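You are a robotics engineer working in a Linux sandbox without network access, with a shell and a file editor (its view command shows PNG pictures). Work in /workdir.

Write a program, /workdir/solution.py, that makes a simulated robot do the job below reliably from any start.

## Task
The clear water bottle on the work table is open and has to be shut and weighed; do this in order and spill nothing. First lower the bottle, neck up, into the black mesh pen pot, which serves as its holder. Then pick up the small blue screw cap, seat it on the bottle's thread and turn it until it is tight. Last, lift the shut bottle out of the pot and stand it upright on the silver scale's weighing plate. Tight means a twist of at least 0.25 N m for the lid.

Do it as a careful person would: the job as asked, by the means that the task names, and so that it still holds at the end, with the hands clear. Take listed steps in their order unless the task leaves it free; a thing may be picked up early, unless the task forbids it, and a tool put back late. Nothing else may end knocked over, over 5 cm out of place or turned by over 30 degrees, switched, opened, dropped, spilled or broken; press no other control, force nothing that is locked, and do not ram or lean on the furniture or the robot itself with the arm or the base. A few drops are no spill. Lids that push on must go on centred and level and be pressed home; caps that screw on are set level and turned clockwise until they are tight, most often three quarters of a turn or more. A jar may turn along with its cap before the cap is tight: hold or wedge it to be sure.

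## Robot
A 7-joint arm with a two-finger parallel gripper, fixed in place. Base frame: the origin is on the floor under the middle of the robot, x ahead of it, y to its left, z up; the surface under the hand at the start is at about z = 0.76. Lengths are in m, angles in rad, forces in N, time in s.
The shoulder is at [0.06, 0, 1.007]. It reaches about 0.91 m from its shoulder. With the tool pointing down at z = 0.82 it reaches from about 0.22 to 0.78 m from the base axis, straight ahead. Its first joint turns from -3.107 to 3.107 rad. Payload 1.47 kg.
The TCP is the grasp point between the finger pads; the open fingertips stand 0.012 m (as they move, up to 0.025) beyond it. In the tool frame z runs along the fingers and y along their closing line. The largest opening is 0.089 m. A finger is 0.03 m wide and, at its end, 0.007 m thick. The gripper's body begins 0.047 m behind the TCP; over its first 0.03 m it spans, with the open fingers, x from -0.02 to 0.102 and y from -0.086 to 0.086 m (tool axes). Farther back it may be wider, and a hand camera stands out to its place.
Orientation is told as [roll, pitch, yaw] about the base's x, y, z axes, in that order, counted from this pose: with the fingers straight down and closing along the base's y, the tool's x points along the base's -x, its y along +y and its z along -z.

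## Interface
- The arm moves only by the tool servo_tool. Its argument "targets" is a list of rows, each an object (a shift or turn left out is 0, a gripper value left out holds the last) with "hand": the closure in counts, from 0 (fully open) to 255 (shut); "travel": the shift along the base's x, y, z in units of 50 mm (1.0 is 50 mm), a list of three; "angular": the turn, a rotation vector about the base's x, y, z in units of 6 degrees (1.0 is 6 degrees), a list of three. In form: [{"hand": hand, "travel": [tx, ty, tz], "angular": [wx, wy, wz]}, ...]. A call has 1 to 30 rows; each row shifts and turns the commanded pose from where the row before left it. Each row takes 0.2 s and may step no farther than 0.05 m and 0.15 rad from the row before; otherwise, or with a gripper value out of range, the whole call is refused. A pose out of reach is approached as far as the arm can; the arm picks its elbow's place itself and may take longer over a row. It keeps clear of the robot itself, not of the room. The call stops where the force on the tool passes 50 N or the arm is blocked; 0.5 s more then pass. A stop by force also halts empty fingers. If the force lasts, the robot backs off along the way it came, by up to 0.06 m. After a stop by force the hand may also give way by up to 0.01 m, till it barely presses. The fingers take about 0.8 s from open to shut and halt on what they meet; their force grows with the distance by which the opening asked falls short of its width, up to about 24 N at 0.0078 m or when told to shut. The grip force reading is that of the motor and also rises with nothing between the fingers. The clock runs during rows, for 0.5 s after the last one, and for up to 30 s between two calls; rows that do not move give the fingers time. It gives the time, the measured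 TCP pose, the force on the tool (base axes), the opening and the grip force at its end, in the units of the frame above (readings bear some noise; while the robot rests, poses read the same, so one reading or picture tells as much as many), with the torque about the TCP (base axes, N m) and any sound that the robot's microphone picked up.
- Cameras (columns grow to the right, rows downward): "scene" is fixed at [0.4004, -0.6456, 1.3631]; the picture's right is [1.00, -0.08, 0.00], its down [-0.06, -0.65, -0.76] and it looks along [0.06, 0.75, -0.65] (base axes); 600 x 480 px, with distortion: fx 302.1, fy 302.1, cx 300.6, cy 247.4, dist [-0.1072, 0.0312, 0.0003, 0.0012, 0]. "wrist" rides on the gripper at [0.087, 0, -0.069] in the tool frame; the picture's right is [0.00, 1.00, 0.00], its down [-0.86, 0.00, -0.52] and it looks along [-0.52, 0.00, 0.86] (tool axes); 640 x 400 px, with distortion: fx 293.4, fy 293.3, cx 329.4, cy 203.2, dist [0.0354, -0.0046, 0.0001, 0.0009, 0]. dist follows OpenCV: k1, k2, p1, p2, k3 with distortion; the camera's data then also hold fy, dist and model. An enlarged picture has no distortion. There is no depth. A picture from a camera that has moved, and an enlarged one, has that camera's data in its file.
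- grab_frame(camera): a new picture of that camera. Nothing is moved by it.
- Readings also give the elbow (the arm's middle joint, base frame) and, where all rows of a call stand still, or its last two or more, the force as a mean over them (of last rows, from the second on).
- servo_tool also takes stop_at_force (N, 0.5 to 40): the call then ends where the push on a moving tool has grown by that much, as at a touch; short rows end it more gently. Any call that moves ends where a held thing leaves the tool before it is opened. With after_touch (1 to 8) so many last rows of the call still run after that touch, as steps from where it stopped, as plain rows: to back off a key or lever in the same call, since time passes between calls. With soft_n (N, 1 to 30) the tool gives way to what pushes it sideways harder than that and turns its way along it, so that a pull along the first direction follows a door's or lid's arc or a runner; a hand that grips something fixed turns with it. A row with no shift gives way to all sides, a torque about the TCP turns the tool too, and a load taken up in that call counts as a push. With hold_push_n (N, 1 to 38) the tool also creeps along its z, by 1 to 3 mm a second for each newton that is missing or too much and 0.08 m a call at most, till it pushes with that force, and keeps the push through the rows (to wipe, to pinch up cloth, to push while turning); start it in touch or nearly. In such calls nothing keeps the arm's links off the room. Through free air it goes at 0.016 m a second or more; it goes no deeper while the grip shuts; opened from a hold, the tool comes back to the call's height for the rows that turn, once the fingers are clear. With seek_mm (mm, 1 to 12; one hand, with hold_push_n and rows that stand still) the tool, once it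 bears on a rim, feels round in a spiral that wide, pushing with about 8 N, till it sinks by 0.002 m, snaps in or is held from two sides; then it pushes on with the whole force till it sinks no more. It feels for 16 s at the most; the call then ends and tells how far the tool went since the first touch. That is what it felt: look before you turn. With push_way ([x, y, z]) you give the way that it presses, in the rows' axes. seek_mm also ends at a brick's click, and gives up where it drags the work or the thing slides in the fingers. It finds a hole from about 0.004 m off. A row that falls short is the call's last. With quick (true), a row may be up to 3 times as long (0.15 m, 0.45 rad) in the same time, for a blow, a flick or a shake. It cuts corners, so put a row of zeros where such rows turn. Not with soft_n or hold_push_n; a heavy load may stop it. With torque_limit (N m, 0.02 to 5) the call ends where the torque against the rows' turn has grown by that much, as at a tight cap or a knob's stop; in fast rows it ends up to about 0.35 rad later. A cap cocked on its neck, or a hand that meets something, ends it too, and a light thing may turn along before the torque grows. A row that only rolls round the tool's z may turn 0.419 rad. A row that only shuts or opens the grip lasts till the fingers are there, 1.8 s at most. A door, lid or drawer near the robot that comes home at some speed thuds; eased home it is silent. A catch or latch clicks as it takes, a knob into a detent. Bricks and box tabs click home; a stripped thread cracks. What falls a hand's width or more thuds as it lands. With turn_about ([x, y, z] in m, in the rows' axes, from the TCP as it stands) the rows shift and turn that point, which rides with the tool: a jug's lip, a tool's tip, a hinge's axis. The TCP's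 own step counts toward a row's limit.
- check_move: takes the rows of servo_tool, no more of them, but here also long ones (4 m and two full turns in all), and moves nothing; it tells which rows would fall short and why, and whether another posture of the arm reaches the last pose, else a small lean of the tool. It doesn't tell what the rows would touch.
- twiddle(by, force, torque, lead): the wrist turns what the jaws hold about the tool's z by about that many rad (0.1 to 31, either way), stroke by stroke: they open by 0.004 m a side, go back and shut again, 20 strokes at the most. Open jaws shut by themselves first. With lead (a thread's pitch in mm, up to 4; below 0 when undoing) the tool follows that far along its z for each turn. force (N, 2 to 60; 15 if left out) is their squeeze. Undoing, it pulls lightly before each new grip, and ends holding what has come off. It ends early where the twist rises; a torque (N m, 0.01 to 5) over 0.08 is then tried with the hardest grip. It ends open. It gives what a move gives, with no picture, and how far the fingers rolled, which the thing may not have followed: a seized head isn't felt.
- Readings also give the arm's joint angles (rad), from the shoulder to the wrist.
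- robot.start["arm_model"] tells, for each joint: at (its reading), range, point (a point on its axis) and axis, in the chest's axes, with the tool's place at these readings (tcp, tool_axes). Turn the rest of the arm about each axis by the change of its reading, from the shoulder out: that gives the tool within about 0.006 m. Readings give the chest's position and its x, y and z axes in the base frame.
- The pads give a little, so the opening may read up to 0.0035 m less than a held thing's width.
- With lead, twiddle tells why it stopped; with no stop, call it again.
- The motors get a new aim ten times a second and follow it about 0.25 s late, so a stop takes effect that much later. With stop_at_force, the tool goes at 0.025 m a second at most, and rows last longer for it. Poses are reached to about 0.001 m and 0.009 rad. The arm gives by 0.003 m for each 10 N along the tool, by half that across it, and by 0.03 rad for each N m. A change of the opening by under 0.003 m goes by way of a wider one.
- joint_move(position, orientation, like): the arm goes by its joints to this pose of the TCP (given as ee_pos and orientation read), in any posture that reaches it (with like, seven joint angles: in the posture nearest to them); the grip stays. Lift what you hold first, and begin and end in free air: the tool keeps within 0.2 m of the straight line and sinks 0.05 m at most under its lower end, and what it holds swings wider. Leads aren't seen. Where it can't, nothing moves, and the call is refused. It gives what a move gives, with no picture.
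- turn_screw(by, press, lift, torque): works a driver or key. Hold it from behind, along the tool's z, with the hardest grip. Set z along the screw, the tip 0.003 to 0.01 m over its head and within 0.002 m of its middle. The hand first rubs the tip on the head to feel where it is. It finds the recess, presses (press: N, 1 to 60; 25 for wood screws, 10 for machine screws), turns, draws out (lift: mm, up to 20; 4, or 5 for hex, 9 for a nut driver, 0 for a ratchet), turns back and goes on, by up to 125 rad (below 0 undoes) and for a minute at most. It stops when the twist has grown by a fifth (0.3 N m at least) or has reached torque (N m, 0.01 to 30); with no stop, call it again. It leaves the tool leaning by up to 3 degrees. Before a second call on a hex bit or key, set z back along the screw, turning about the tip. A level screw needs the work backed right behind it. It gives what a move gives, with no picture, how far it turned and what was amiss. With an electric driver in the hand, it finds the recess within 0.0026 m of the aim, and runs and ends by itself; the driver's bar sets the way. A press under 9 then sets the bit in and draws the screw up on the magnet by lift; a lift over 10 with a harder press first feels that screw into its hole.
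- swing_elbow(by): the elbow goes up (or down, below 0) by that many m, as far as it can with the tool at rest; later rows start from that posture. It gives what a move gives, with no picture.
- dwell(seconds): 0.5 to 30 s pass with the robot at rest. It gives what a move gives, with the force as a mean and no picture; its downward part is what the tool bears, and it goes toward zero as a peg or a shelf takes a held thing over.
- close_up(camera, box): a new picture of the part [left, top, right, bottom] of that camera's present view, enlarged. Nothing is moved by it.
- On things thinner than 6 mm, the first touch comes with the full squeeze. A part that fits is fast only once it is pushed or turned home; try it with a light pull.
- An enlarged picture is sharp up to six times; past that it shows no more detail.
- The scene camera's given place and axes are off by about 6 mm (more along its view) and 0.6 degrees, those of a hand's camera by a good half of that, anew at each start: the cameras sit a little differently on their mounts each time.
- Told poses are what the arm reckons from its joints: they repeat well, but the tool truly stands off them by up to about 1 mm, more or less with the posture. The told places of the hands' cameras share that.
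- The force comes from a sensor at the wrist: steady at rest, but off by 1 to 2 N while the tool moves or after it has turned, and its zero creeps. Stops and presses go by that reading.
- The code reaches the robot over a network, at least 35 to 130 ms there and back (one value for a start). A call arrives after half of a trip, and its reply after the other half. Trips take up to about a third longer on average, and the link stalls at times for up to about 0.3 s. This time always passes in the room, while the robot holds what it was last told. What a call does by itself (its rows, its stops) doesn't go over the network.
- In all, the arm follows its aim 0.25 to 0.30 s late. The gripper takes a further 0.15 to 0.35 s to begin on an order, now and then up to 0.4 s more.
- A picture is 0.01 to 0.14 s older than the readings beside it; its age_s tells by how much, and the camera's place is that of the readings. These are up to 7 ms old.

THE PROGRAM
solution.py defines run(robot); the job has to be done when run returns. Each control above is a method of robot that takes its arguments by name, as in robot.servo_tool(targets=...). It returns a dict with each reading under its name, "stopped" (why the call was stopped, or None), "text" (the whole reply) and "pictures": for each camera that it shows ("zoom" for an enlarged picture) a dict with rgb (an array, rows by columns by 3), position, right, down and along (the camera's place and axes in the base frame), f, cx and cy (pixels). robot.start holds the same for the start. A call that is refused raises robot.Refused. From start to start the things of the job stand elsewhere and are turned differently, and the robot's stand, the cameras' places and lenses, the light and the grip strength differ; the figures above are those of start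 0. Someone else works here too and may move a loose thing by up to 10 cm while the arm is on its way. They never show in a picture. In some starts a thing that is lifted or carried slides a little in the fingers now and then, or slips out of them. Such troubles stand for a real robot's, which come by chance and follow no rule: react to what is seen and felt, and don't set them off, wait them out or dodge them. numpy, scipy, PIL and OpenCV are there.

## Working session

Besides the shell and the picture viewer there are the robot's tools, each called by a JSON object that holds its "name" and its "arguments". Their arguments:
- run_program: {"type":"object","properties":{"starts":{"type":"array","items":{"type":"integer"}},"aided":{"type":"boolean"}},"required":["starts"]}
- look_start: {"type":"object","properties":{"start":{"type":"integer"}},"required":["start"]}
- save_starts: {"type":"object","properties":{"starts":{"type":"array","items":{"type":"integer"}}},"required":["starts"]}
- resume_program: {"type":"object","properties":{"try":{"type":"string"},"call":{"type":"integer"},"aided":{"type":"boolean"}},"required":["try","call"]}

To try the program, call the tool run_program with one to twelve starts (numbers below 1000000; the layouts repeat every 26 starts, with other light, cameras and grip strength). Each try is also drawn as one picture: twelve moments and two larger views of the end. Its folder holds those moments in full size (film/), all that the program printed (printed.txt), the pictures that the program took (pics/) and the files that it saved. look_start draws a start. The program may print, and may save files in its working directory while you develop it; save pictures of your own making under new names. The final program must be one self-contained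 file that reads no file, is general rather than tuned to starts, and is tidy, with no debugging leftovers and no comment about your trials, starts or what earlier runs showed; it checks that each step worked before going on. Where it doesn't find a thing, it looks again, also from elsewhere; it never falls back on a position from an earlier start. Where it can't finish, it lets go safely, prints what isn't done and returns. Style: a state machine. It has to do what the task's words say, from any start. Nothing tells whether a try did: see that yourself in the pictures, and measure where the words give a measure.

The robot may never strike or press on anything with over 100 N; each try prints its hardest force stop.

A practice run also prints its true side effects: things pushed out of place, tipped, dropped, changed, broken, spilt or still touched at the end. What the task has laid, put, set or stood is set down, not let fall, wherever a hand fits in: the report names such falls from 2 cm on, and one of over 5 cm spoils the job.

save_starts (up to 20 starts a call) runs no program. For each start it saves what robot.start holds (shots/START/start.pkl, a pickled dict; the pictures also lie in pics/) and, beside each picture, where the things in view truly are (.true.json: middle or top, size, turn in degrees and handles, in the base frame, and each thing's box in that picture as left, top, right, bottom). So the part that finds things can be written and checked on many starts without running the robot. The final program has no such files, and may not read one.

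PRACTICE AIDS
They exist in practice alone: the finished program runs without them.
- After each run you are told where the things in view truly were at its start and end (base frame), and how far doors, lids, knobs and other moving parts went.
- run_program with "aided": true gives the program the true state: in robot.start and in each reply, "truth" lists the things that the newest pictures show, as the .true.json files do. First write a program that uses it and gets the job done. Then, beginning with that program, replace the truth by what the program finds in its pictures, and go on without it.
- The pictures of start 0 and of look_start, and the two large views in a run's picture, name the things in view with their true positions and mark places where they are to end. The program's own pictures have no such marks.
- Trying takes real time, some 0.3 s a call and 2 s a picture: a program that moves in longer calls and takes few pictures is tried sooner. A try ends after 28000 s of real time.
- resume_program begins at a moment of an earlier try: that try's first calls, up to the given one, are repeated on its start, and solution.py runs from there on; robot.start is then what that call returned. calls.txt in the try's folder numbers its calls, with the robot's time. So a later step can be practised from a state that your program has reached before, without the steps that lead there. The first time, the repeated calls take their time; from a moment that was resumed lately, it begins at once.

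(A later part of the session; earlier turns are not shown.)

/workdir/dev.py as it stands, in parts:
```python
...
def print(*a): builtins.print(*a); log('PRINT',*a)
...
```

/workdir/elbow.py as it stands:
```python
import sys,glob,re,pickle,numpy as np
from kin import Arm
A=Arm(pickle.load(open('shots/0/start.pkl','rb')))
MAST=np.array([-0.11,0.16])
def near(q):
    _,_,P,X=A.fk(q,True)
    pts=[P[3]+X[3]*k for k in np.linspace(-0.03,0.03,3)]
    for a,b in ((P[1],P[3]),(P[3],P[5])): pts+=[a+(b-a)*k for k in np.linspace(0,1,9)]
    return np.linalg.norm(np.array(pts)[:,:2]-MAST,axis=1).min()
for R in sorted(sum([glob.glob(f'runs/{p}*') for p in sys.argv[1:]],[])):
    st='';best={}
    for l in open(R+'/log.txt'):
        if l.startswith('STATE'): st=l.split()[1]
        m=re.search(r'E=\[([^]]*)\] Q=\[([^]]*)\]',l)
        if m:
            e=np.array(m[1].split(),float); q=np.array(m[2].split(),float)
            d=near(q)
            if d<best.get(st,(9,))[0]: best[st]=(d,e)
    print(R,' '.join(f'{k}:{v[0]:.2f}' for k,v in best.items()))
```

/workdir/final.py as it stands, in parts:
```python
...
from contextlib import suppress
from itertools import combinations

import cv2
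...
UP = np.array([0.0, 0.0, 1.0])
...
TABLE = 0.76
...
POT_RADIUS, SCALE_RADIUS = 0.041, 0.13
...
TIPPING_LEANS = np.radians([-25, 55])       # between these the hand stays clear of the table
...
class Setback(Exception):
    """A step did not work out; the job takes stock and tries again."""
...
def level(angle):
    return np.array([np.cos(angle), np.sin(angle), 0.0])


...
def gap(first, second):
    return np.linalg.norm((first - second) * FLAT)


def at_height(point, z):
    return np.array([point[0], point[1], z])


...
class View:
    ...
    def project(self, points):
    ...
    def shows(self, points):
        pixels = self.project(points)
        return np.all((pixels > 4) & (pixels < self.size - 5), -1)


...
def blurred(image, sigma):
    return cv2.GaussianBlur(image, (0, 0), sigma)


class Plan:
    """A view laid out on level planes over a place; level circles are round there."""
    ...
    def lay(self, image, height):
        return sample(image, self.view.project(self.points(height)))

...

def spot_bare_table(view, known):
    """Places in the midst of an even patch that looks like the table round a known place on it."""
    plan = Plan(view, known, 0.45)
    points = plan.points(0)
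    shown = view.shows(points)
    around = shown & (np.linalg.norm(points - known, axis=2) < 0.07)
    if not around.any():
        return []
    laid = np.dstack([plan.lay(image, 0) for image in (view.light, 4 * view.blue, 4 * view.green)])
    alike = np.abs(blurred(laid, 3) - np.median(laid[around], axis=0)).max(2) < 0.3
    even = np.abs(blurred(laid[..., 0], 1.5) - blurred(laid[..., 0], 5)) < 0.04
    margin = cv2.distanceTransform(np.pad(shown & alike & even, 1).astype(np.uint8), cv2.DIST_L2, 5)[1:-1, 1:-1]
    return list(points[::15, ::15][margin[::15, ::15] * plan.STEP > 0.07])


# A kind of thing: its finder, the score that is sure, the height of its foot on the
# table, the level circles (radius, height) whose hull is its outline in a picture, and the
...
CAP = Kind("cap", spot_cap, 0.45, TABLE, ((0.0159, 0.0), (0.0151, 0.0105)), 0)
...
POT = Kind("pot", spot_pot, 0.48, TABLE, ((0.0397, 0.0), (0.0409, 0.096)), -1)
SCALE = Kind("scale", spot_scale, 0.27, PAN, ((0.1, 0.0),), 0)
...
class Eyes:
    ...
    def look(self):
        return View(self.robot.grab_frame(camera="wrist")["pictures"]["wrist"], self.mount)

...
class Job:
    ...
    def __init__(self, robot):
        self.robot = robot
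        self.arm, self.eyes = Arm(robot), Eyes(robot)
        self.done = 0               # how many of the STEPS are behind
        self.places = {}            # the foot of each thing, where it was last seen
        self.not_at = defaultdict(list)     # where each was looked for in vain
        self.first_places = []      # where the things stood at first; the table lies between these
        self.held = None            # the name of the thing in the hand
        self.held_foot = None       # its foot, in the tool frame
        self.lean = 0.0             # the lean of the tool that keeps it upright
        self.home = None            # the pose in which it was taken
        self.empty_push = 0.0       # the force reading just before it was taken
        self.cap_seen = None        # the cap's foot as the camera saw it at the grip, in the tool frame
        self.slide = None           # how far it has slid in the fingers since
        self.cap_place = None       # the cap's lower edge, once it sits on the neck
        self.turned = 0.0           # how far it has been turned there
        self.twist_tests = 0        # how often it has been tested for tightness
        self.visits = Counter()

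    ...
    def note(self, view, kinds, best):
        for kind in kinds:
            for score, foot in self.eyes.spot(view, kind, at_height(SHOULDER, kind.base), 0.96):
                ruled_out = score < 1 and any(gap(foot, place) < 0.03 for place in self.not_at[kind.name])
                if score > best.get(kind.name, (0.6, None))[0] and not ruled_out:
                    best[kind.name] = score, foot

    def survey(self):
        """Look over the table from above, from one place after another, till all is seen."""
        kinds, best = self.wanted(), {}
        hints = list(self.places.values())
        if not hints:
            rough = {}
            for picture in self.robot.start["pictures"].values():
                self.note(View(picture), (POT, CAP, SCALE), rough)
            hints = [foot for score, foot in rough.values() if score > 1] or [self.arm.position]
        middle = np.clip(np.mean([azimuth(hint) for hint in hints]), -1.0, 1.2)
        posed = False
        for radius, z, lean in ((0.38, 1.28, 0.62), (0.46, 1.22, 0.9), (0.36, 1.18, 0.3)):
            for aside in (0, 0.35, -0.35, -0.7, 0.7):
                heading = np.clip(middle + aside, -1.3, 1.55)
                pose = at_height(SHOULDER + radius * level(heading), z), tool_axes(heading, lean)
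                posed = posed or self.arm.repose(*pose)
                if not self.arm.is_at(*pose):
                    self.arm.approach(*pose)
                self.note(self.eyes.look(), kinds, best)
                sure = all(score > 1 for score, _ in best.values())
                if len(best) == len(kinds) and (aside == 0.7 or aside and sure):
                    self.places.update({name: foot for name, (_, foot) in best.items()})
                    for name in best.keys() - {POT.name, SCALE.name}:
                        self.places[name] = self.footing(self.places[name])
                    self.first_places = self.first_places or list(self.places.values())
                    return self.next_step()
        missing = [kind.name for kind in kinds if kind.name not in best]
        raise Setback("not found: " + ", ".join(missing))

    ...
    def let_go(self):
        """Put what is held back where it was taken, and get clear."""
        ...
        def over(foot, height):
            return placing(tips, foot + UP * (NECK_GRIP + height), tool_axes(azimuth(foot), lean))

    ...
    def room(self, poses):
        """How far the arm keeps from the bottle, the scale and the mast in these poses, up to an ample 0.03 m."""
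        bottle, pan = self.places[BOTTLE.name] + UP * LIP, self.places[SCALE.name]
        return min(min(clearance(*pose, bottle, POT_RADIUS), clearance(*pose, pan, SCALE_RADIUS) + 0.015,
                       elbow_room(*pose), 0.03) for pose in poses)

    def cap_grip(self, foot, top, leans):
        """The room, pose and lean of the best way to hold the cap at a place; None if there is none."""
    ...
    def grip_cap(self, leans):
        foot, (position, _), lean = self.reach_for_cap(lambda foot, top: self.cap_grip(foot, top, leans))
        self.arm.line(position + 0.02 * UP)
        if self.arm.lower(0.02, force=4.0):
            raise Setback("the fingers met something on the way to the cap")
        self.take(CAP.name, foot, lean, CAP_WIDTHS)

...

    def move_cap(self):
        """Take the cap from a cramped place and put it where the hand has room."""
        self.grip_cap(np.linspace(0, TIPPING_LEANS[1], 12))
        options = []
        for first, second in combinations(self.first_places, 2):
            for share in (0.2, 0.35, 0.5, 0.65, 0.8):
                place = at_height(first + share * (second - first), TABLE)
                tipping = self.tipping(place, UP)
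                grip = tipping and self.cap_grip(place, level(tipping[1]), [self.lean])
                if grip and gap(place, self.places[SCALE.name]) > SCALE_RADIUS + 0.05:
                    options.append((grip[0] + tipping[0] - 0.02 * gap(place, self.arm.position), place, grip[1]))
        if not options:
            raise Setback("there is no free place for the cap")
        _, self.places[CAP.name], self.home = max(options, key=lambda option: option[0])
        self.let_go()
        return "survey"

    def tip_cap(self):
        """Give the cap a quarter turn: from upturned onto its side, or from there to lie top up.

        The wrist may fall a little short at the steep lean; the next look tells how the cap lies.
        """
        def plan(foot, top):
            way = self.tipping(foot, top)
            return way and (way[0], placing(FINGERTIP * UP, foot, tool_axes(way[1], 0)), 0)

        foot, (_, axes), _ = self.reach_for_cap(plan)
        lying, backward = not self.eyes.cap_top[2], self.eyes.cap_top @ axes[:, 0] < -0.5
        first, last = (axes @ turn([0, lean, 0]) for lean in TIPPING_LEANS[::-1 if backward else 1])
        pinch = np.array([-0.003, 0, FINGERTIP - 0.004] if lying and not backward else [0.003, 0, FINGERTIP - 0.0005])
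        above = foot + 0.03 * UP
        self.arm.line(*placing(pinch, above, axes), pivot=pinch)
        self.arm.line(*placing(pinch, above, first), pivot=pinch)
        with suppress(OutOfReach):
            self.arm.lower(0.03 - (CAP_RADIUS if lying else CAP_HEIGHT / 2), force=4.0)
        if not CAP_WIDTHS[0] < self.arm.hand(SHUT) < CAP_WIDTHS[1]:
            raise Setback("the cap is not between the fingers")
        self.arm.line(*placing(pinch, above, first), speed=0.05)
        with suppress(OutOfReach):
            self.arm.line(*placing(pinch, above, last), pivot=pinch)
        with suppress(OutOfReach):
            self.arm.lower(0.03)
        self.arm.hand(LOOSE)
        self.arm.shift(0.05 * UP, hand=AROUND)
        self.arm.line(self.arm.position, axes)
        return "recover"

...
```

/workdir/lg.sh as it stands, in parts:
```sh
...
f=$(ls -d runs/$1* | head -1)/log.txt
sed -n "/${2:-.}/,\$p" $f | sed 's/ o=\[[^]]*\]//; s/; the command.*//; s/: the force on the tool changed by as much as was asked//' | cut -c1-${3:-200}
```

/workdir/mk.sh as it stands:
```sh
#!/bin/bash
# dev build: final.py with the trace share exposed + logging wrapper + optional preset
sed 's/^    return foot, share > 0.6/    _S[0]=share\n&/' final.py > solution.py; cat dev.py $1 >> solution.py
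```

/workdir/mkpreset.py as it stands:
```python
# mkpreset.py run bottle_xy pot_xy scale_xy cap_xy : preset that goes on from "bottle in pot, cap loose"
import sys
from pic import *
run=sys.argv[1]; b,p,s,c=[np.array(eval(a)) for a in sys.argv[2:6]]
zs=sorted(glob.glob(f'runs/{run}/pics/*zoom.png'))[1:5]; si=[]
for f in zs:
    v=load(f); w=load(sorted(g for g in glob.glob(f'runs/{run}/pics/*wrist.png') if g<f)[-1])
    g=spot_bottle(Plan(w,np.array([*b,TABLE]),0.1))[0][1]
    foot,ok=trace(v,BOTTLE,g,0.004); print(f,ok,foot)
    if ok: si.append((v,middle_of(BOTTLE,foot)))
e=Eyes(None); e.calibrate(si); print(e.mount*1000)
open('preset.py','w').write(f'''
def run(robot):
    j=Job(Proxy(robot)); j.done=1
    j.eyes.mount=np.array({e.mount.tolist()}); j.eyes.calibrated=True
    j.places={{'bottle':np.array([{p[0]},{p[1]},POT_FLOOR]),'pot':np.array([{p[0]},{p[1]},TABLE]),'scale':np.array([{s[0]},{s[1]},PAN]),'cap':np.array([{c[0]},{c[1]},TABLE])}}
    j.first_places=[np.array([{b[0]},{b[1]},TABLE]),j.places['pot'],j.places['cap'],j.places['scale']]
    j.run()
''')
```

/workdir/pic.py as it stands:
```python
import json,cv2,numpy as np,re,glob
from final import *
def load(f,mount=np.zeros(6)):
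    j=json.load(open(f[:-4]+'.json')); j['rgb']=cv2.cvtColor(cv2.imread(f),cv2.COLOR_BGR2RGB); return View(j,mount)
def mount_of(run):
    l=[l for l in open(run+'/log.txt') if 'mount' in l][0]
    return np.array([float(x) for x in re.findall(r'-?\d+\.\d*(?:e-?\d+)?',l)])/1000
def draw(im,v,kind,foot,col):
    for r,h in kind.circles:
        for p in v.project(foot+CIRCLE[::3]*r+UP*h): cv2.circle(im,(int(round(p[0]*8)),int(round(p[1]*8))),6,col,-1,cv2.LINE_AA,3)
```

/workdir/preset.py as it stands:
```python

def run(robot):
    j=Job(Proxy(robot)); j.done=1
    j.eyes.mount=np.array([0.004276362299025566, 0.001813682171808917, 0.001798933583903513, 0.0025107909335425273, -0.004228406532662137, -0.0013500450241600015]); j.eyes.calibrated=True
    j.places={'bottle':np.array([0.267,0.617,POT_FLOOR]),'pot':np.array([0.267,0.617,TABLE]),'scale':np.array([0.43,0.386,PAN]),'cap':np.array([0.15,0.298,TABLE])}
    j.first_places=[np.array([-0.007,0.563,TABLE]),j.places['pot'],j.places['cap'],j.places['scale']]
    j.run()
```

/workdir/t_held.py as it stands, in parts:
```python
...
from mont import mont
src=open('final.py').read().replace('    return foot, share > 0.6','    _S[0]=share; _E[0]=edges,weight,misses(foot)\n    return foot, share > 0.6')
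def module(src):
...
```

View /workdir/v/bare.png

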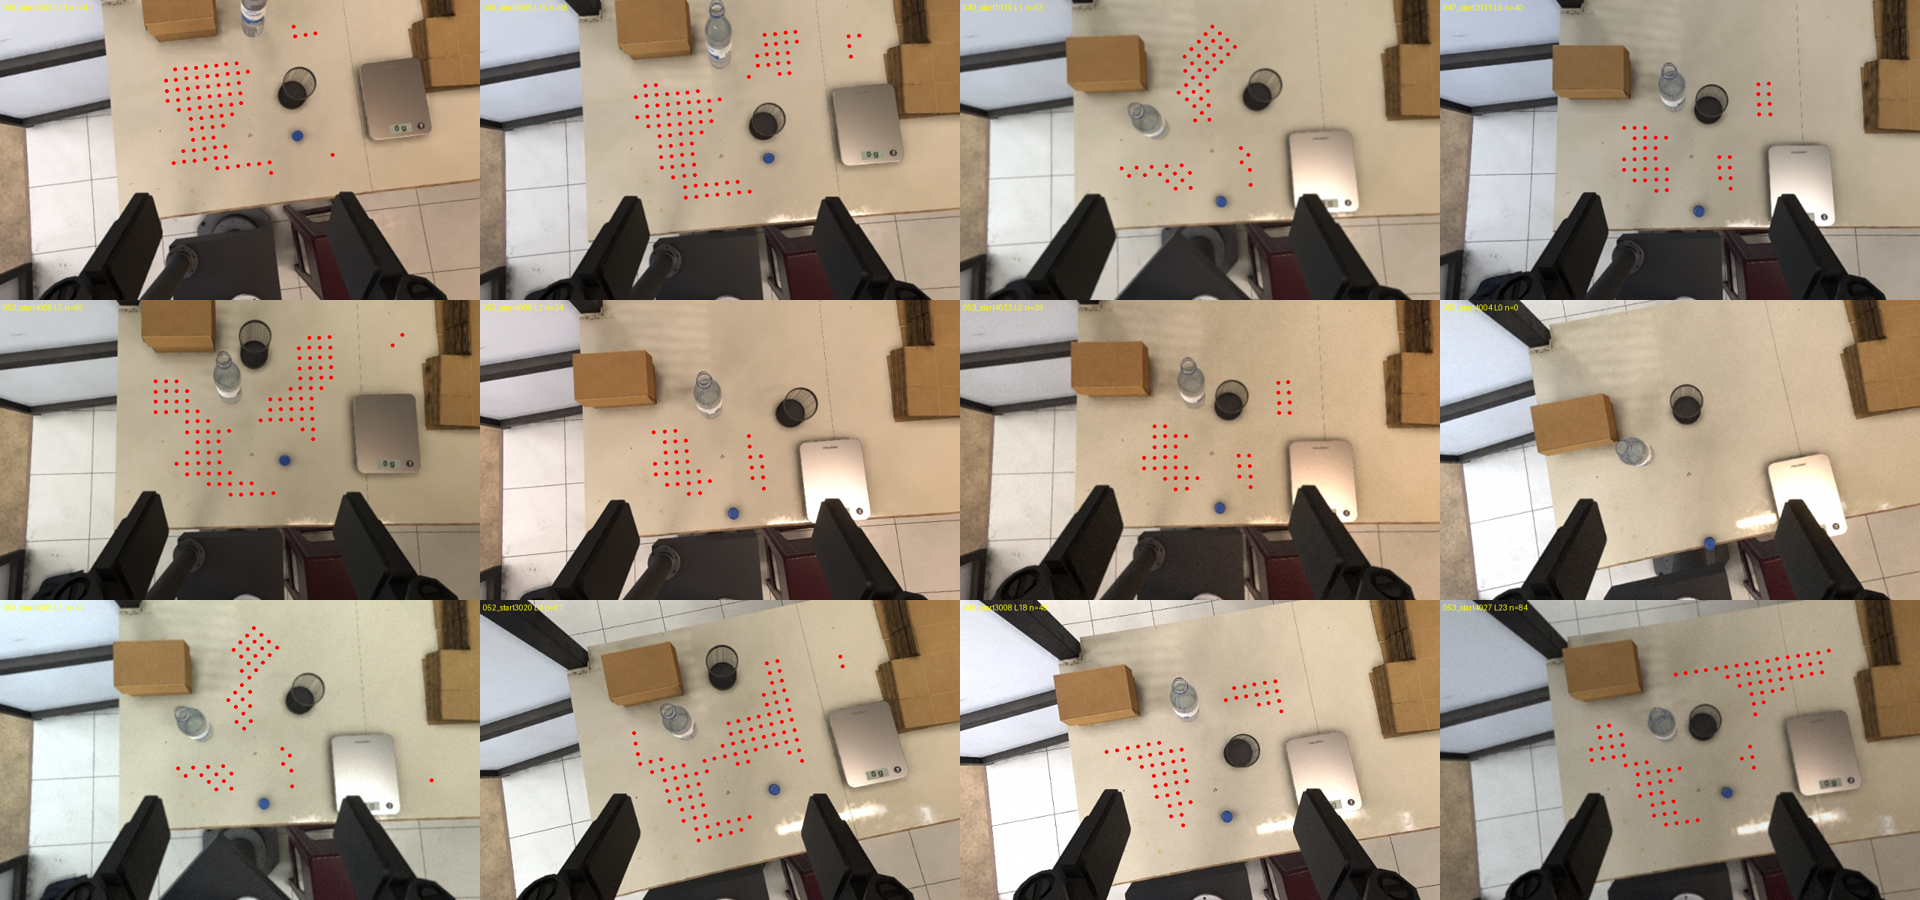

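```bash
cd /workdir && python - <<'E'
s=open('final.py').read()
a=s.index('def spot_bare_table'); b=s.index('# A kind of thing: its finder,')
s=s[:a]+'''def spot_bare_table(view, pot):
    """Places amid a patch of the same colour as the table round the pot, each with its margin."""
    plan = Plan(view, pot, 0.45)
    points = plan.points(0)
    shown = view.shows(points)
    around = shown & (np.linalg.norm(points - pot, axis=2) < 0.15)
    if around.sum() < 8000:
        return []
    laid = np.dstack([plan.lay(image, 0) for image in (view.light, 4 * view.blue, 4 * view.green)])
    bare = shown & (np.abs(blurred(laid, 3) - np.median(laid[around], axis=0)).max(2) < 0.3)
    margins = plan.STEP * cv2.distanceTransform(np.pad(bare, 1).astype(np.uint8), cv2.DIST_L2, 5)[1:-1:18, 1:-1:18]
    return list(zip(margins[margins > 0.07], points[::18, ::18][margins > 0.07]))


'''+s[b:]
def rep(old,new):
    global s
    assert s.count(old)==1,old
    s=s.replace(old,new)
rep('from itertools import combinations\n','')
rep('''        self.first_places = []      # where the things stood at first; the table lies between these
''','''        self.overviews = []         # the views of the last survey
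''')
rep('''        posed = False
''','''        posed, self.overviews = False, []
''')
rep('''                self.note(self.eyes.look(), kinds, best)
''','''                self.overviews.append(self.eyes.look())
                self.note(self.overviews[-1], kinds, best)
''')
rep('''                    self.first_places = self.first_places or list(self.places.values())
''','')
a=s.index('    def move_cap(self):'); b=s.index('    def tip_cap(self):')
s=s[:a]+'''    def free_places(self):
        """The merit, place and pose of each way to put the held cap where the hand can tip it over."""
        for view in self.overviews[:3]:
            for margin, place in spot_bare_table(view, self.places[POT.name]):
                tipping = gap(place, self.places[SCALE.name]) > SCALE_RADIUS + 0.05 and self.tipping(place, UP)
                grip = tipping and self.cap_grip(place, level(tipping[1]), [self.lean])
                if grip:
                    merit = grip[0] + tipping[0] + 0.3 * min(margin, 0.13) - 0.02 * gap(place, self.arm.position)
                    yield merit, place, grip[1]

    def move_cap(self):
        """Take the cap from a cramped place and put it where the hand has room."""
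        self.grip_cap(np.linspace(0, TIPPING_LEANS[1], 12))
        best = max(self.free_places(), key=lambda option: option[0], default=None)
        if best is None:
            raise Setback("there is no free place for the cap")
        _, self.places[CAP.name], self.home = best
        self.let_go()
        return "survey"

'''+s[b:]
open('final.py','w').write(s)
E
cat > t_bare.py <<'E'
from pic import *
import sys,t_mast,final,types,time,pickle
from multiprocessing import Pool
from PIL import Image, ImageDraw
L=t_mast.L
def one(R):
    s=int(R.split('start')[1])%26; F=sorted(glob.glob(f'{R}/pics/*wrist.png'))[1:3]
    j=t_mast.job(final,L[s]); j.places['pot']=at_height(L[s]['en pot'],TABLE); j.overviews=[load(f) for f in F]
    j.arm=types.SimpleNamespace(position=L[s]['lid']); j.lean=0.0
    t=time.process_time(); o=sorted(j.free_places(),key=lambda o:-o[0]); t=time.process_time()-t
    j.lean=TIPPING_LEANS[1]; n55=len(list(j.free_places()))
    return R,s,F[1],o,n55,t
if __name__=='__main__':
    runs=sorted(sum([glob.glob(f'runs/{p}*') for p in ('040','043','047','049','052','053')],[]))
    with Pool(4) as P: res=P.map(one,runs)
    pickle.dump(res,open('bare.pkl','wb'))
    res.sort(key=lambda r:r[4])
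    print([(r[1],len(r[3]),r[4]) for r in res]); print('time',max(r[5] for r in res))
    ims=[]
    for R,s,f,o,n55,t in res[:8]+[r for r in res if r[1] in (13,15)][:4]+res[-4:]:
        v=load(f); im=Image.open(f).convert('RGB'); D=ImageDraw.Draw(im)
        for k,(m,p,_) in reversed(list(enumerate(o))):
            x,y=v.project(p); r=2 if k else 5; D.ellipse([x-r,y-r,x+r,y+r],fill=(255,0,0) if k else (0,200,0))
        D.text((4,4),f'{R} L{s} n={len(o)}',fill=(255,0,255)); ims.append(im.resize((440,275)))
    M=Image.new('RGB',(440*4,275*((len(ims)+3)//4)))
    for k,c in enumerate(ims): M.paste(c,(440*(k%4),275*(k//4)))
    M.save('v/bare.png')
E
time python t_bare.py
```

```text
[(6, 10, 10), (6, 13, 12), (6, 13, 12), (6, 14, 13), (24, 24, 22), (9, 30, 23), (9, 32, 25), (24, 24, 26), (24, 24, 26), (9, 35, 26), (9, 37, 27), (21, 36, 33), (21, 43, 38), (2, 47, 39), (7, 42, 40), (7, 47, 44), (7, 49, 45), (7, 50, 46), (2, 52, 46), (19, 52, 48), (16, 51, 48), (3, 57, 48), (16, 52, 49), (2, 55, 49), (2, 58, 49), (25, 63, 50), (3, 58, 50), (1, 56, 51), (25, 65, 54), (19, 62, 54), (15, 66, 55), (3, 68, 56), (1, 61, 56), (14, 65, 57), (14, 64, 57), (1, 64, 58), (3, 65, 58), (5, 64, 59), (25, 68, 59), (23, 66, 60), (15, 73, 61), (1, 67, 61), (5, 68, 61), (5, 68, 61), (17, 46, 62), (18, 56, 62), (22, 75, 62), (20, 71, 63), (5, 69, 63), (18, 60, 64), (8, 52, 64), (8, 55, 65), (20, 74, 65), (23, 73, 66), (22, 85, 70), (8, 60, 70), (23, 78, 71), (8, 62, 71), (17, 55, 71), (22, 89, 73), (13, 91, 81), (13, 81, 81), (0, 88, 90), (0, 91, 92), (0, 90, 92), (12, 78, 96), (12, 80, 98), (4, 110, 101), (0, 100, 102), (4, 120, 109), (4, 123, 112), (4, 125, 112)]
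time 2.452580495000001
real	2m15.159s
user	4m16.521s
sys	0m6.323s
```

View /workdir/v/bare.png

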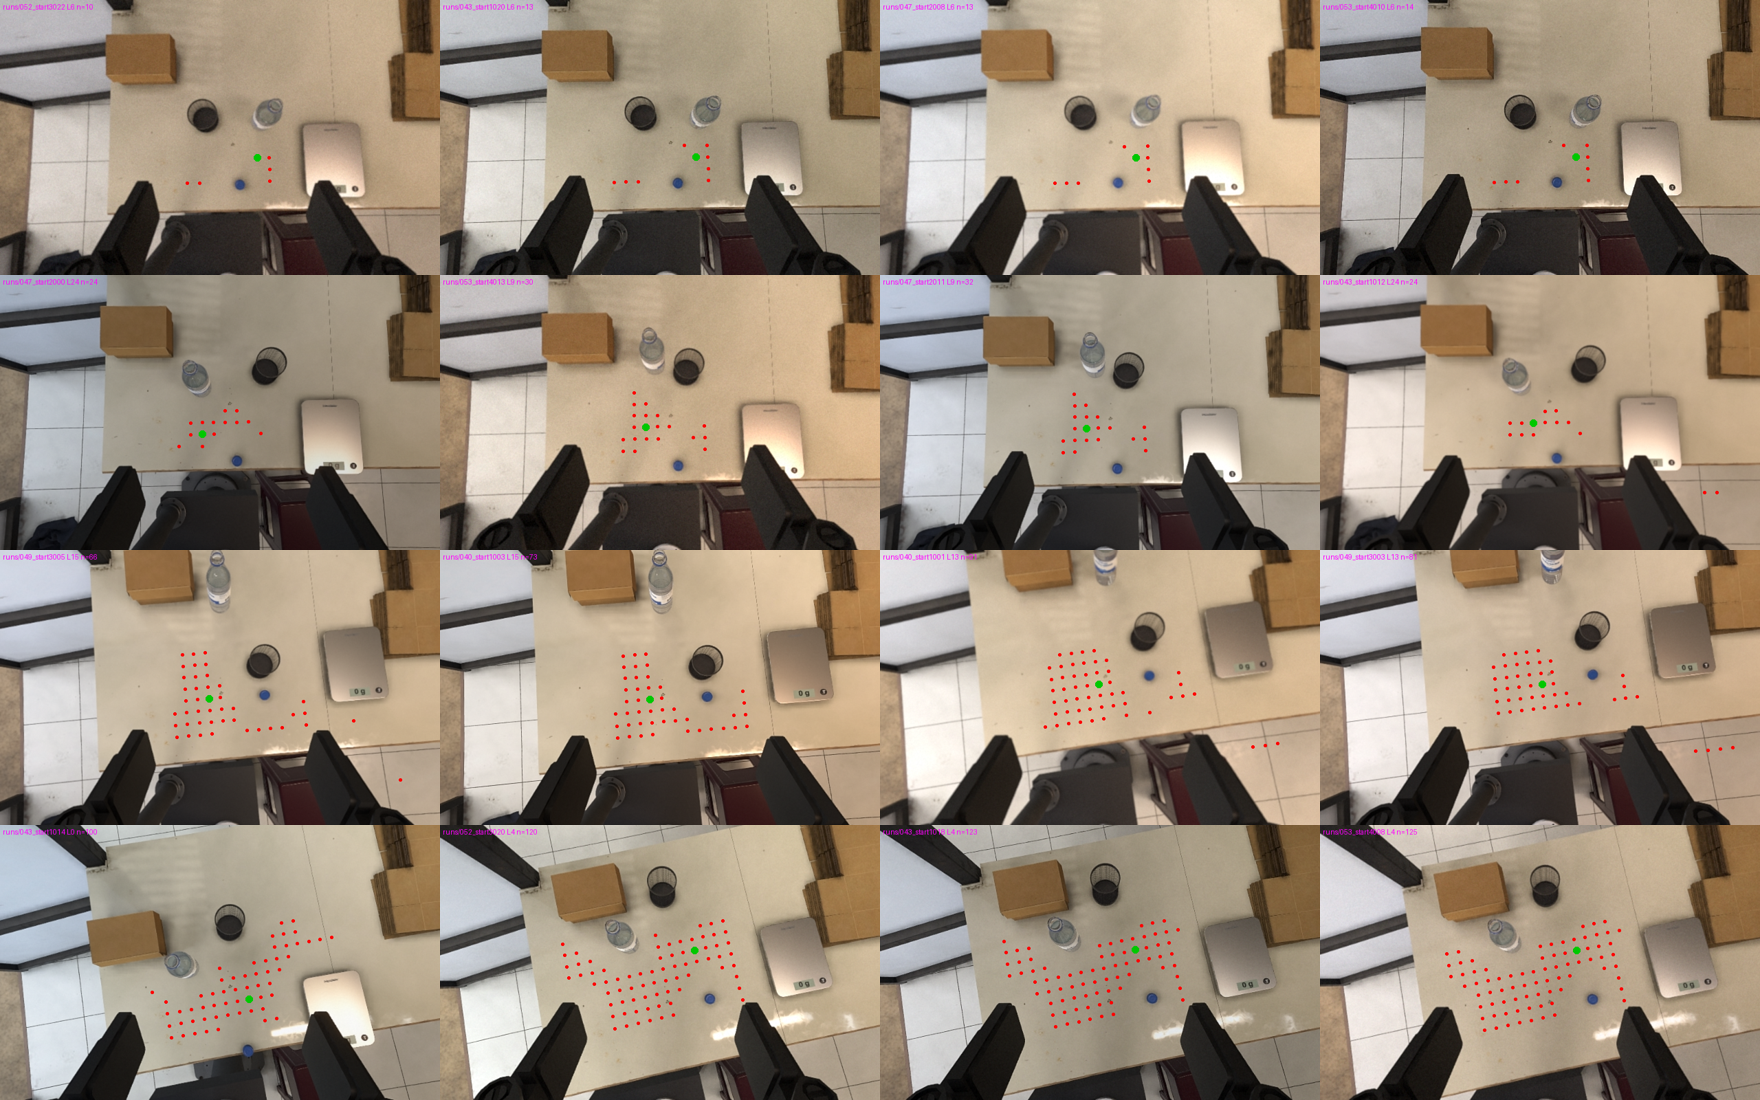

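```bash
cd /workdir && python - <<'E'
s=open('final.py').read()
a=s.index('def spot_bare_table'); b=s.index('# A kind of thing: its finder,')
s=s[:a]+'''def spot_bare_table(view, pot):
    """Places amid an even patch that has the colour of the table round the pot, each with its margin."""
    plan = Plan(view, pot, 0.42)
    points = plan.points(0)
    distance = np.where(view.shows(points), np.linalg.norm(points - pot, axis=2), np.inf)
    if np.sum(distance < 0.15) < 8000:
        return []
    laid = np.dstack([plan.lay(image, 0) for image in (view.light, 4 * view.blue, 4 * view.green)])
    alike = np.abs(blurred(laid, 3) - np.median(laid[distance < 0.15], axis=0)).max(2) < 0.3
    even = np.abs(blurred(laid[..., 0], 1.5) - blurred(laid[..., 0], 5)) < 0.06
    bare = (alike & even & (distance < 0.41)).astype(np.uint8)
    margins = plan.STEP * cv2.distanceTransform(bare, cv2.DIST_L2, 5)[::18, ::18]
    return list(zip(margins[margins > 0.07], points[::18, ::18][margins > 0.07]))


'''+s[b:]
open('final.py','w').write(s)
t=open('t_bare.py').read()
a=t.index('    ims=[]')
t=t[:a]+'''    ims=[]
    for s in sorted({r[1] for r in res}):
        mine=[r for r in res if r[1]==s]; f=mine[0][2]
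        v=load(f); im=Image.open(f).convert('RGB'); D=ImageDraw.Draw(im)
        for best in (0,1):
            for r in mine:
                for m,p,_ in (r[3][:1] if best else r[3]):
                    x,y=v.project(p); q=6 if best else 3; D.ellipse([x-q,y-q,x+q,y+q],fill=(0,200,0) if best else (255,0,0))
        im=im.resize((320,200)); ImageDraw.Draw(im).text((4,4),f'L{s}',fill=(255,0,255)); ims.append(im)
    M=Image.new('RGB',(320*6,200*((len(ims)+5)//6)))
    for k,c in enumerate(ims): M.paste(c,(320*(k%6),200*(k//6)))
    M.save('v/bare.png')
'''
t=t.replace("print([(r[1],len(r[3]),r[4]) for r in res])","print([(r[1],len(r[3]),r[4]) for r in res[:14]])").replace("('040','043'","('038','039','040','043'")
open('t_bare.py','w').write(t)
E
python t_bare.py
```

```text
[(11, 8, 5), (6, 4, 5), (6, 4, 5), (6, 4, 5), (6, 5, 6), (24, 13, 10), (9, 17, 11), (9, 18, 11), (9, 18, 12), (9, 21, 13), (24, 17, 14), (21, 19, 15), (21, 19, 15), (21, 19, 15)]
time 1.7001775640000005
```

View /workdir/v/bare.png

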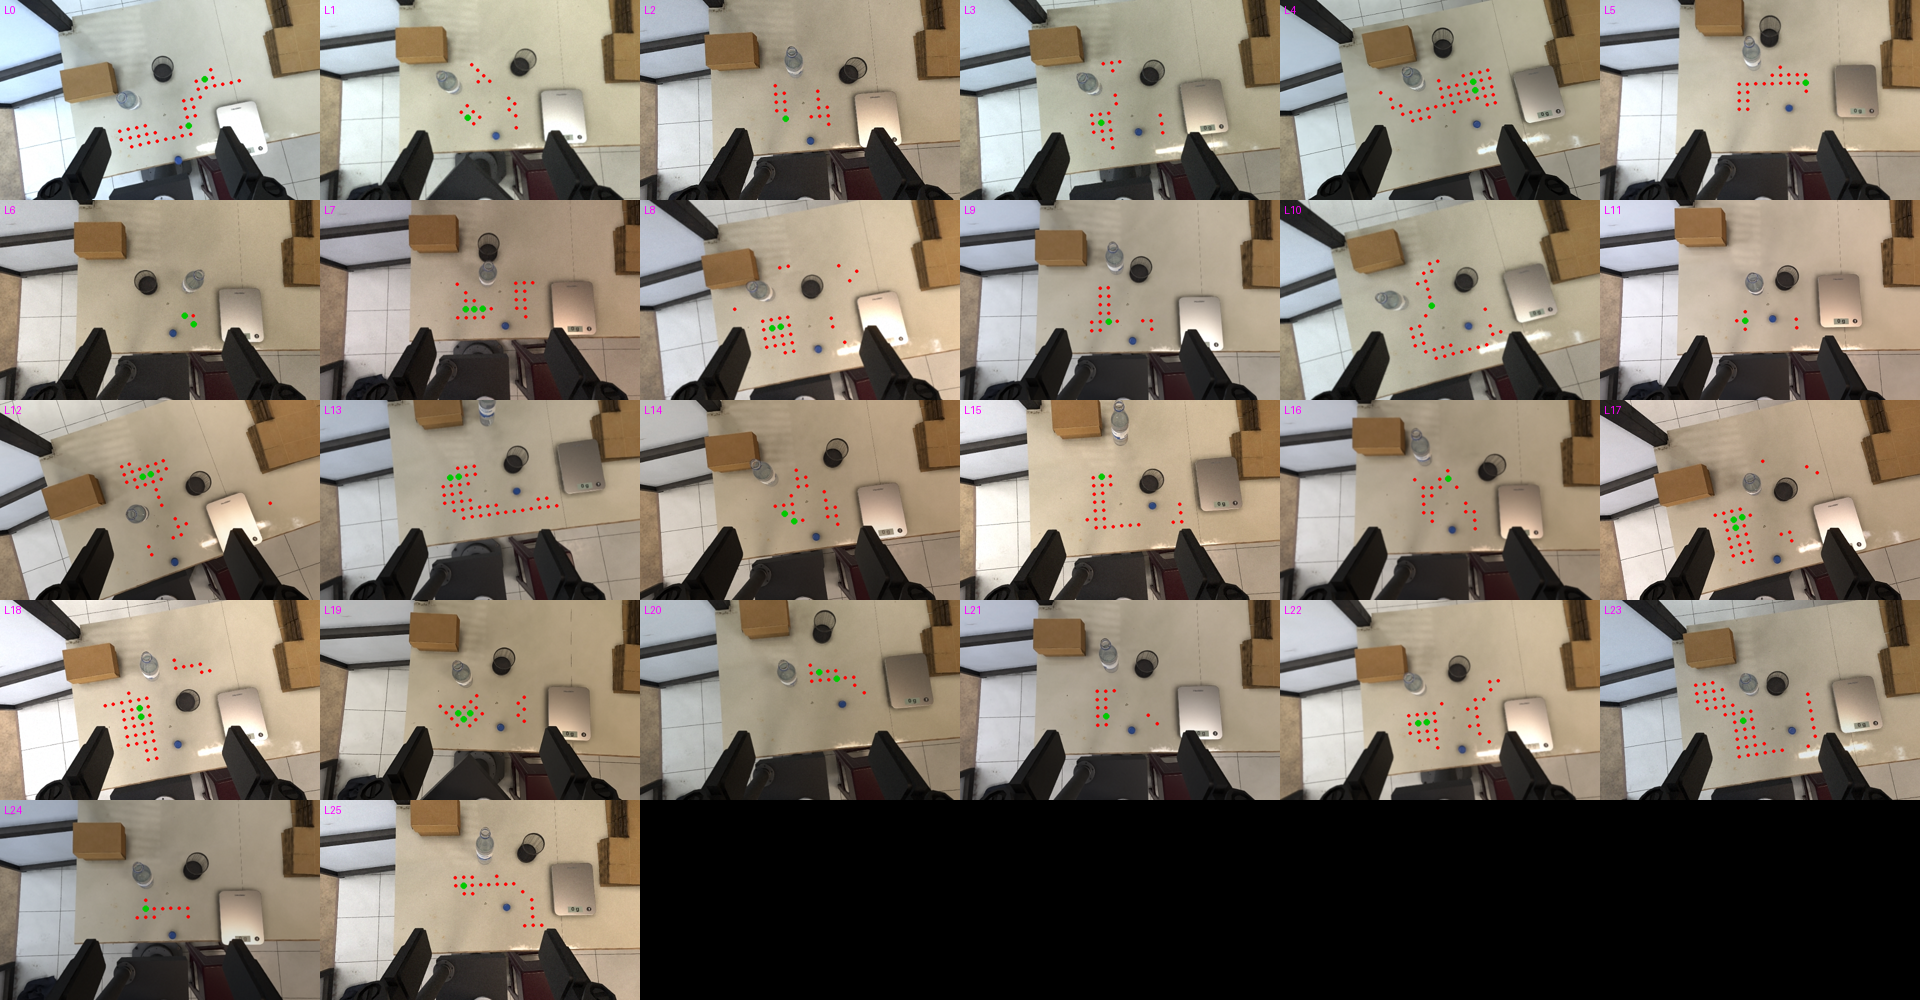

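```bash
cd /workdir && python - <<'E'
s=open('final.py').read()
old='''    bare = (alike & even & (distance < 0.41)).astype(np.uint8)
'''
new='''    _, blots, sizes, _ = cv2.connectedComponentsWithStats((~(alike & even & (distance < 0.41))).astype(np.uint8))
    bare = ((blots == 0) | (sizes[blots, cv2.CC_STAT_AREA] < 600)).astype(np.uint8)     # but for stains and the cap
'''
assert s.count(old)==1; open('final.py','w').write(s.replace(old,new))
E
python t_bare.py
```

```text
[(6, 21, 14), (6, 19, 15), (6, 22, 15), (6, 22, 16), (11, 26, 18), (9, 26, 19), (24, 23, 20), (9, 28, 20), (24, 24, 21), (9, 28, 21), (9, 29, 22), (24, 26, 24), (2, 41, 33), (2, 44, 35)]
time 1.9677936440000003
```

View /workdir/v/bare.png

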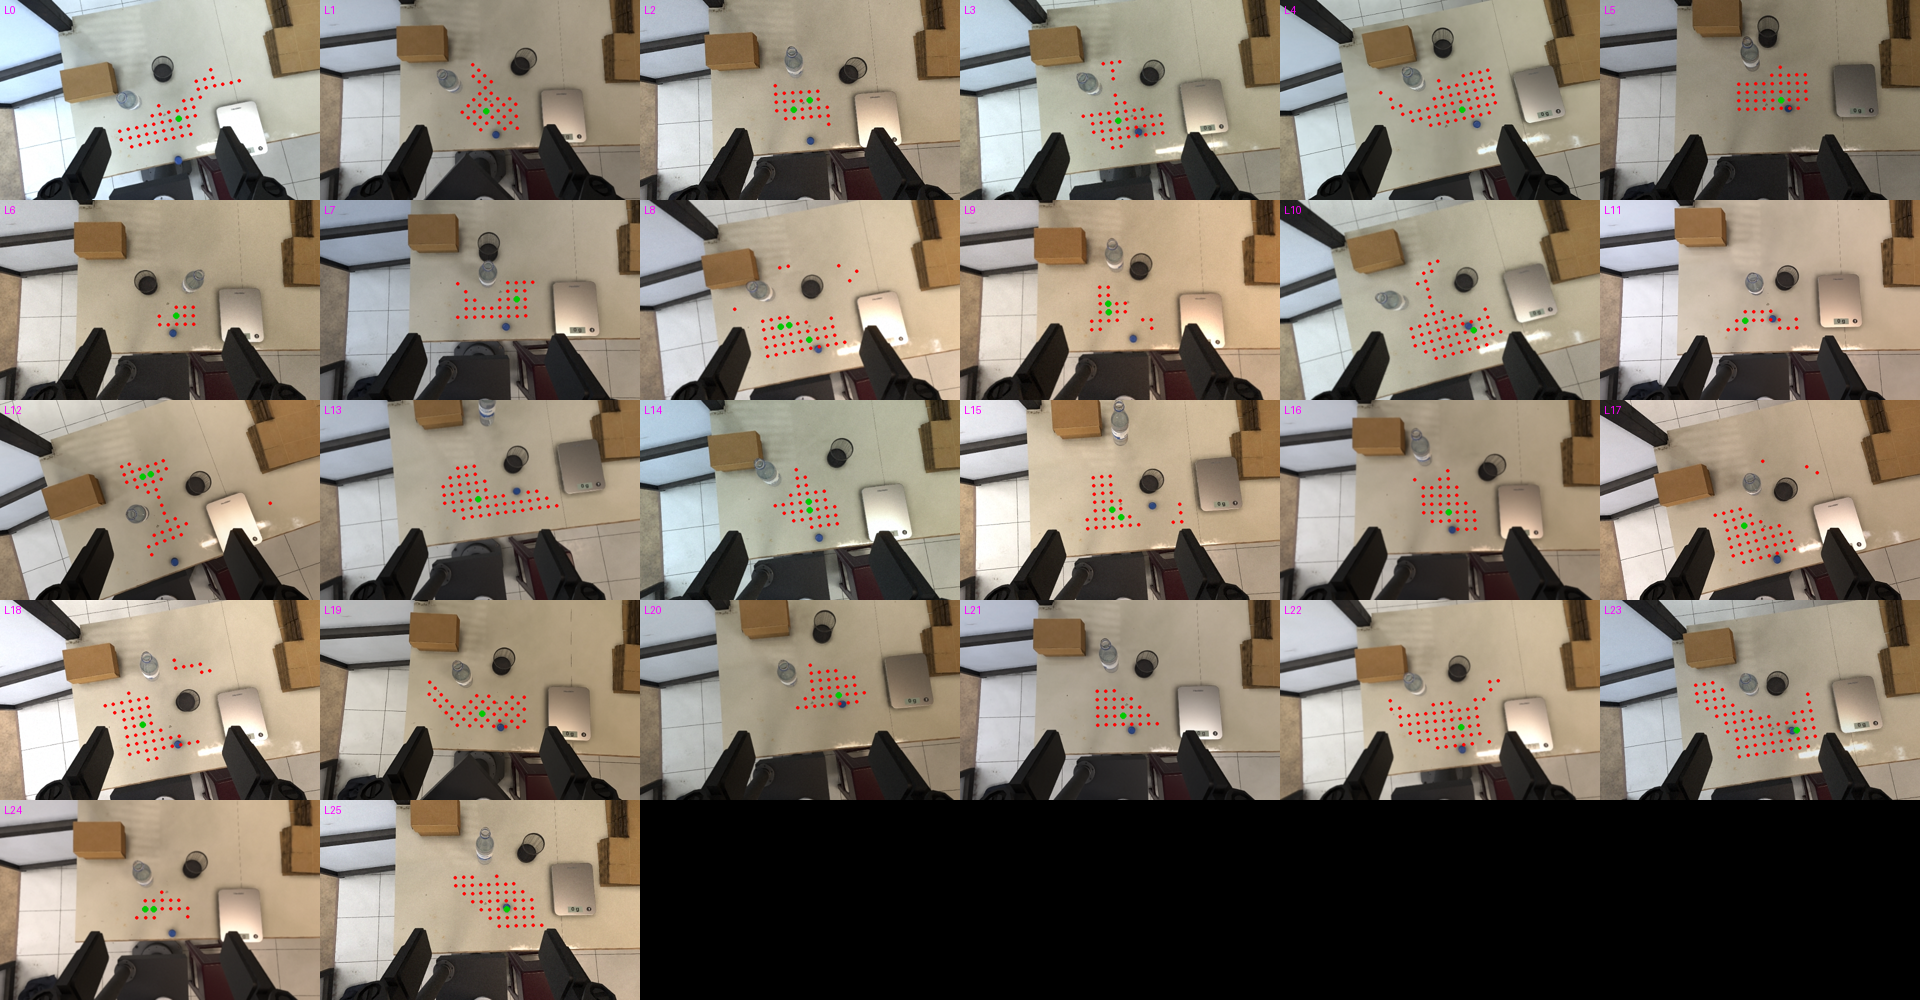

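```bash
cd /workdir && cp preset.py preset3004.py && sed -i '/first_places/d' mkpreset.py preset3004.py && python mkpreset.py 053_start4009 0.025,0.626 0.094,0.74 0.454,0.518 0.174,0.43 | tail -1 && cp preset.py preset4009.py && ./mk.sh preset4009.py && python -c "import ast;ast.parse(open('solution.py').read())"
```

```text
[-1.50654776  0.33785976 -1.05707606  4.45797511  4.39326663  2.23393947]
```

{"name": "resume_program", "arguments": {"try": "053_start4009", "call": 64, "aided": true}}

```text
start 4009: the program ran to its end; ended at 307 s after 157 calls; force stops 0; side effects: none; picture: runs/056_start4009/film.png
truly, at the start (base frame, m): water bottle middle [0.025, 0.626, 0.866], turned 108.0 degrees; pen pot middle [0.094, 0.74, 0.809], turned 76.0 degrees; kitchen scale pan top [0.454, 0.518, 0.778], turned 0.0 degrees
truly, at the end (base frame, m): water bottle middle [0.455, 0.519, 0.884], turned 57.0 degrees; pen pot middle [0.094, 0.741, 0.809], turned 74.0 degrees; lid middle [0.455, 0.519, 0.988], turned -83.0 degrees; kitchen scale middle [0.454, 0.5, 0.769], turned 0.0 degrees; kitchen scale tare button middle [0.509, 0.414, 0.779], slid to -0.0 (shut 0.0, open 0.002); top blank left front flap middle [0.638, 0.556, 0.783], turned to -0.0 degrees (shut 90.0, open 0.0); second blank left front flap middle [0.638, 0.556, 0.782], turned to -0.0 degrees (shut 90.0, open 0.0); third blank left front flap middle [0.637, 0.557, 0.781], turned to -0.0 degrees (shut 90.0, open 0.0); seventh blank left front flap middle [0.635, 0.558, 0.778], turned to -0.0 degrees (shut 90.0, open 0.0); eleventh blank left front flap middle [0.63, 0.557, 0.775], turned to -0.0 degrees (shut 90.0, open 0.0); nineteenth blank left front flap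 middle [0.623, 0.557, 0.769], turned to -0.0 degrees (shut 90.0, open 0.0); fifteenth blank left front flap middle [0.628, 0.558, 0.772], turned to -0.0 degrees (shut 90.0, open 0.0); twenty-second blank left front flap middle [0.62, 0.558, 0.767], turned to -0.0 degrees (shut 90.0, open 0.0); twenty-sixth blank left front flap middle [0.616, 0.556, 0.763], turned to 0.0 degrees (shut 90.0, open 0.0); twenty-seventh blank left front flap middle [0.616, 0.556, 0.763], turned to 0.0 degrees (shut 90.0, open 0.0); twenty-ninth blank left front flap middle [0.617, 0.548, 0.761], turned to 0.0 degrees (shut 90.0, open 0.0)
truly, parts that move: kraft box lid lip turns from 90 (shut) to 0 (open) degrees: 79 at the start, 79 to 79 on the way, 79 at the end; kraft box right lid flap turns from 90 (shut) to 0 (open) degrees: 77 at the start, 77 to 77 on the way, 77 at the end; kraft box lid turns from 90 (shut) to 0 (open) degrees: 90.6 at the start, 90.6 to 90.6 on the way, 90.6 at the end; kraft box front wall turns from 90 (shut) to 0 (open) degrees: 90.5 at the start, 90.5 to 90.5 on the way, 90.5 at the end; kraft box right side wall turns from 90 (shut) to 0 (open) degrees: 90 at the start, 90 to 90 on the way, 90 at the end; kraft box left lip tab turns from 90 (shut) to 0 (open) degrees: 90 at the start, 90 to 90 on the way, 90 at the end; kraft box left lid flap turns from 90 (shut) to 0 (open) degrees: 77 at the start, 77 to 77 on the way, 77 at the end; kraft box back wall turns from 90 (shut) to 0 (open) degrees: 90.1 at the start, 90.1 to 90.1 on the way, 90.1 at the end
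Done: the bottle is shut tight and stands on the scale.
```

```bash
cd /workdir && cp final_v8.py solution.py; python elbow.py 056; grep -E 'STATE|PRINT|out of' runs/056*/log.txt | sed 's/ o=\[[^]]*\]//; s/; the command.*//' | cut -c1-120 | tr '\n' ';'; grep -o 'lid \[[^;]*' runs/056*/log.txt | head -14 | tr '\n' ';'
```

```text
runs/056_start4009 survey:0.16 take_cap:0.18 tip_cap:0.18 recover:0.20 seat_cap:0.20 start_thread:0.15 run_down:0.15 tighten:0.16 take_shut_bottle:0.16 onto_scale:0.20 check:0.23
STATE survey;STATE take_cap;STATE tip_cap;STATE recover;STATE survey;STATE take_cap;STATE tip_cap;STATE recover;STATE survey;STATE take_cap;STATE seat_cap;STATE start_thread;STATE run_down;STATE tighten;STATE take_shut_bottle;STATE onto_scale;STATE check;PRINT Done: the bottle is shut tight and stands on the scale.;lid [0.17, 0.579, 0.766] y-77.0 t180;lid [0.17, 0.579, 0.767] y-77.0 t180;lid [0.17, 0.58, 0.79] y-77.0 t180;lid [0.17, 0.58, 0.79] y-108.0 t100;lid [0.17, 0.579, 0.777] y-108.0 t100;lid [0.171, 0.573, 0.776] y-116.0 t90;lid [0.172, 0.574, 0.777] y-116.0 t90;lid [0.172, 0.574, 0.791] y-116.0 t90;lid [0.175, 0.573, 0.791] y-179.0 t10;lid [0.175, 0.573, 0.773] y-179.0 t10;lid [0.172, 0.573, 0.766] y180.0 t0;lid [0.173, 0.573, 0.767] y179.0 t0;lid [0.173, 0.572, 0.797] y179.0 t0;lid [0.173, 0.572, 1.026] y179.0 t0;
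```

```bash
cd /workdir && ./mk.sh preset3004.py
```

```text
(no output)
```

{"name": "resume_program", "arguments": {"try": "049_start3004", "call": 71, "aided": true}}

```text
start 3004: the program ran to its end; ended at 371 s after 195 calls; force stops 0; side effects: none; picture: runs/057_start3004/film.png
truly, at the start (base frame, m): water bottle middle [-0.007, 0.563, 0.866], turned -97.0 degrees; pen pot middle [0.267, 0.619, 0.809], turned 120.0 degrees; kitchen scale pan top [0.43, 0.386, 0.778], turned 0.0 degrees; lid middle [0.15, 0.298, 0.766], turned 0.0 degrees; kraft box right lip tab middle [-0.043, 0.631, 0.821], turned to 90.0 degrees (shut 90.0, open 0.0); kraft box right lid flap middle [-0.038, 0.677, 0.827], turned to 77.0 degrees (shut 90.0, open 0.0); kraft box lid lip middle [-0.13, 0.615, 0.824], turned to 79.0 degrees (shut 90.0, open 0.0); kraft box right side wall middle [-0.044, 0.678, 0.801], turned to 90.0 degrees (shut 90.0, open 0.0); kraft box front wall middle [-0.13, 0.621, 0.801], turned to 90.5 degrees (shut 90.0, open 0.0); kraft box lid middle [-0.13, 0.677, 0.843], turned to 90.6 degrees (shut 90.0, open 0.0)
truly, at the end (base frame, m): water bottle middle [0.433, 0.388, 0.884], turned 178.0 degrees; pen pot middle [0.267, 0.62, 0.809], turned 118.0 degrees; lid middle [0.433, 0.388, 0.988], turned -69.0 degrees; kitchen scale middle [0.43, 0.368, 0.769], turned 0.0 degrees; kitchen scale tare button middle [0.485, 0.282, 0.779], slid to -0.0 (shut 0.0, open 0.002); top blank left front flap middle [0.688, 0.556, 0.783], turned to -0.0 degrees (shut 90.0, open 0.0); third blank left front flap middle [0.687, 0.557, 0.781], turned to -0.0 degrees (shut 90.0, open 0.0); twenty-ninth blank left front flap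 middle [0.667, 0.548, 0.761], turned to 0.0 degrees (shut 90.0, open 0.0); eleventh blank left front flap middle [0.68, 0.557, 0.775], turned to -0.0 degrees (shut 90.0, open 0.0); nineteenth blank left front flap middle [0.673, 0.557, 0.769], turned to -0.0 degrees (shut 90.0, open 0.0); seventh blank left front flap middle [0.685, 0.558, 0.778], turned to -0.0 degrees (shut 90.0, open 0.0); twenty-sixth blank left front flap middle [0.666, 0.556, 0.763], turned to 0.0 degrees (shut 90.0, open 0.0); fifteenth blank left front flap middle [0.678, 0.558, 0.772], turned to -0.0 degrees (shut 90.0, open 0.0); twenty-second blank left front flap middle [0.67, 0.558, 0.767], turned to -0.0 degrees (shut 90.0, open 0.0)
truly, parts that move: kraft box right lip tab turns from 90 (shut) to 0 (open) degrees: 90 at the start, 90 to 90 on the way, 90 at the end; kraft box right lid flap turns from 90 (shut) to 0 (open) degrees: 77 at the start, 77 to 77 on the way, 77 at the end; kraft box lid lip turns from 90 (shut) to 0 (open) degrees: 79 at the start, 79 to 79 on the way, 79 at the end; kraft box right side wall turns from 90 (shut) to 0 (open) degrees: 90 at the start, 90 to 90 on the way, 90 at the end; kraft box front wall turns from 90 (shut) to 0 (open) degrees: 90.5 at the start, 90.5 to 90.5 on the way, 90.5 at the end; kraft box lid turns from 90 (shut) to 0 (open) degrees: 90.6 at the start, 90.6 to 90.6 on the way, 90.6 at the end; kraft box right back flap turns from 90 (shut) to 0 (open) degrees: 94 at the start, 94 to 94 on the way, 94 at the end; kraft box right front flap turns from 90 (shut) to 0 (open) degrees: 90 at the start, 90 to 90 on the way, 90 at the end
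seat_cap: stopped in row 8: the held thing left the tool; the commanded pose is now the measured one
Done: the bottle is shut tight and stands on the scale.
```

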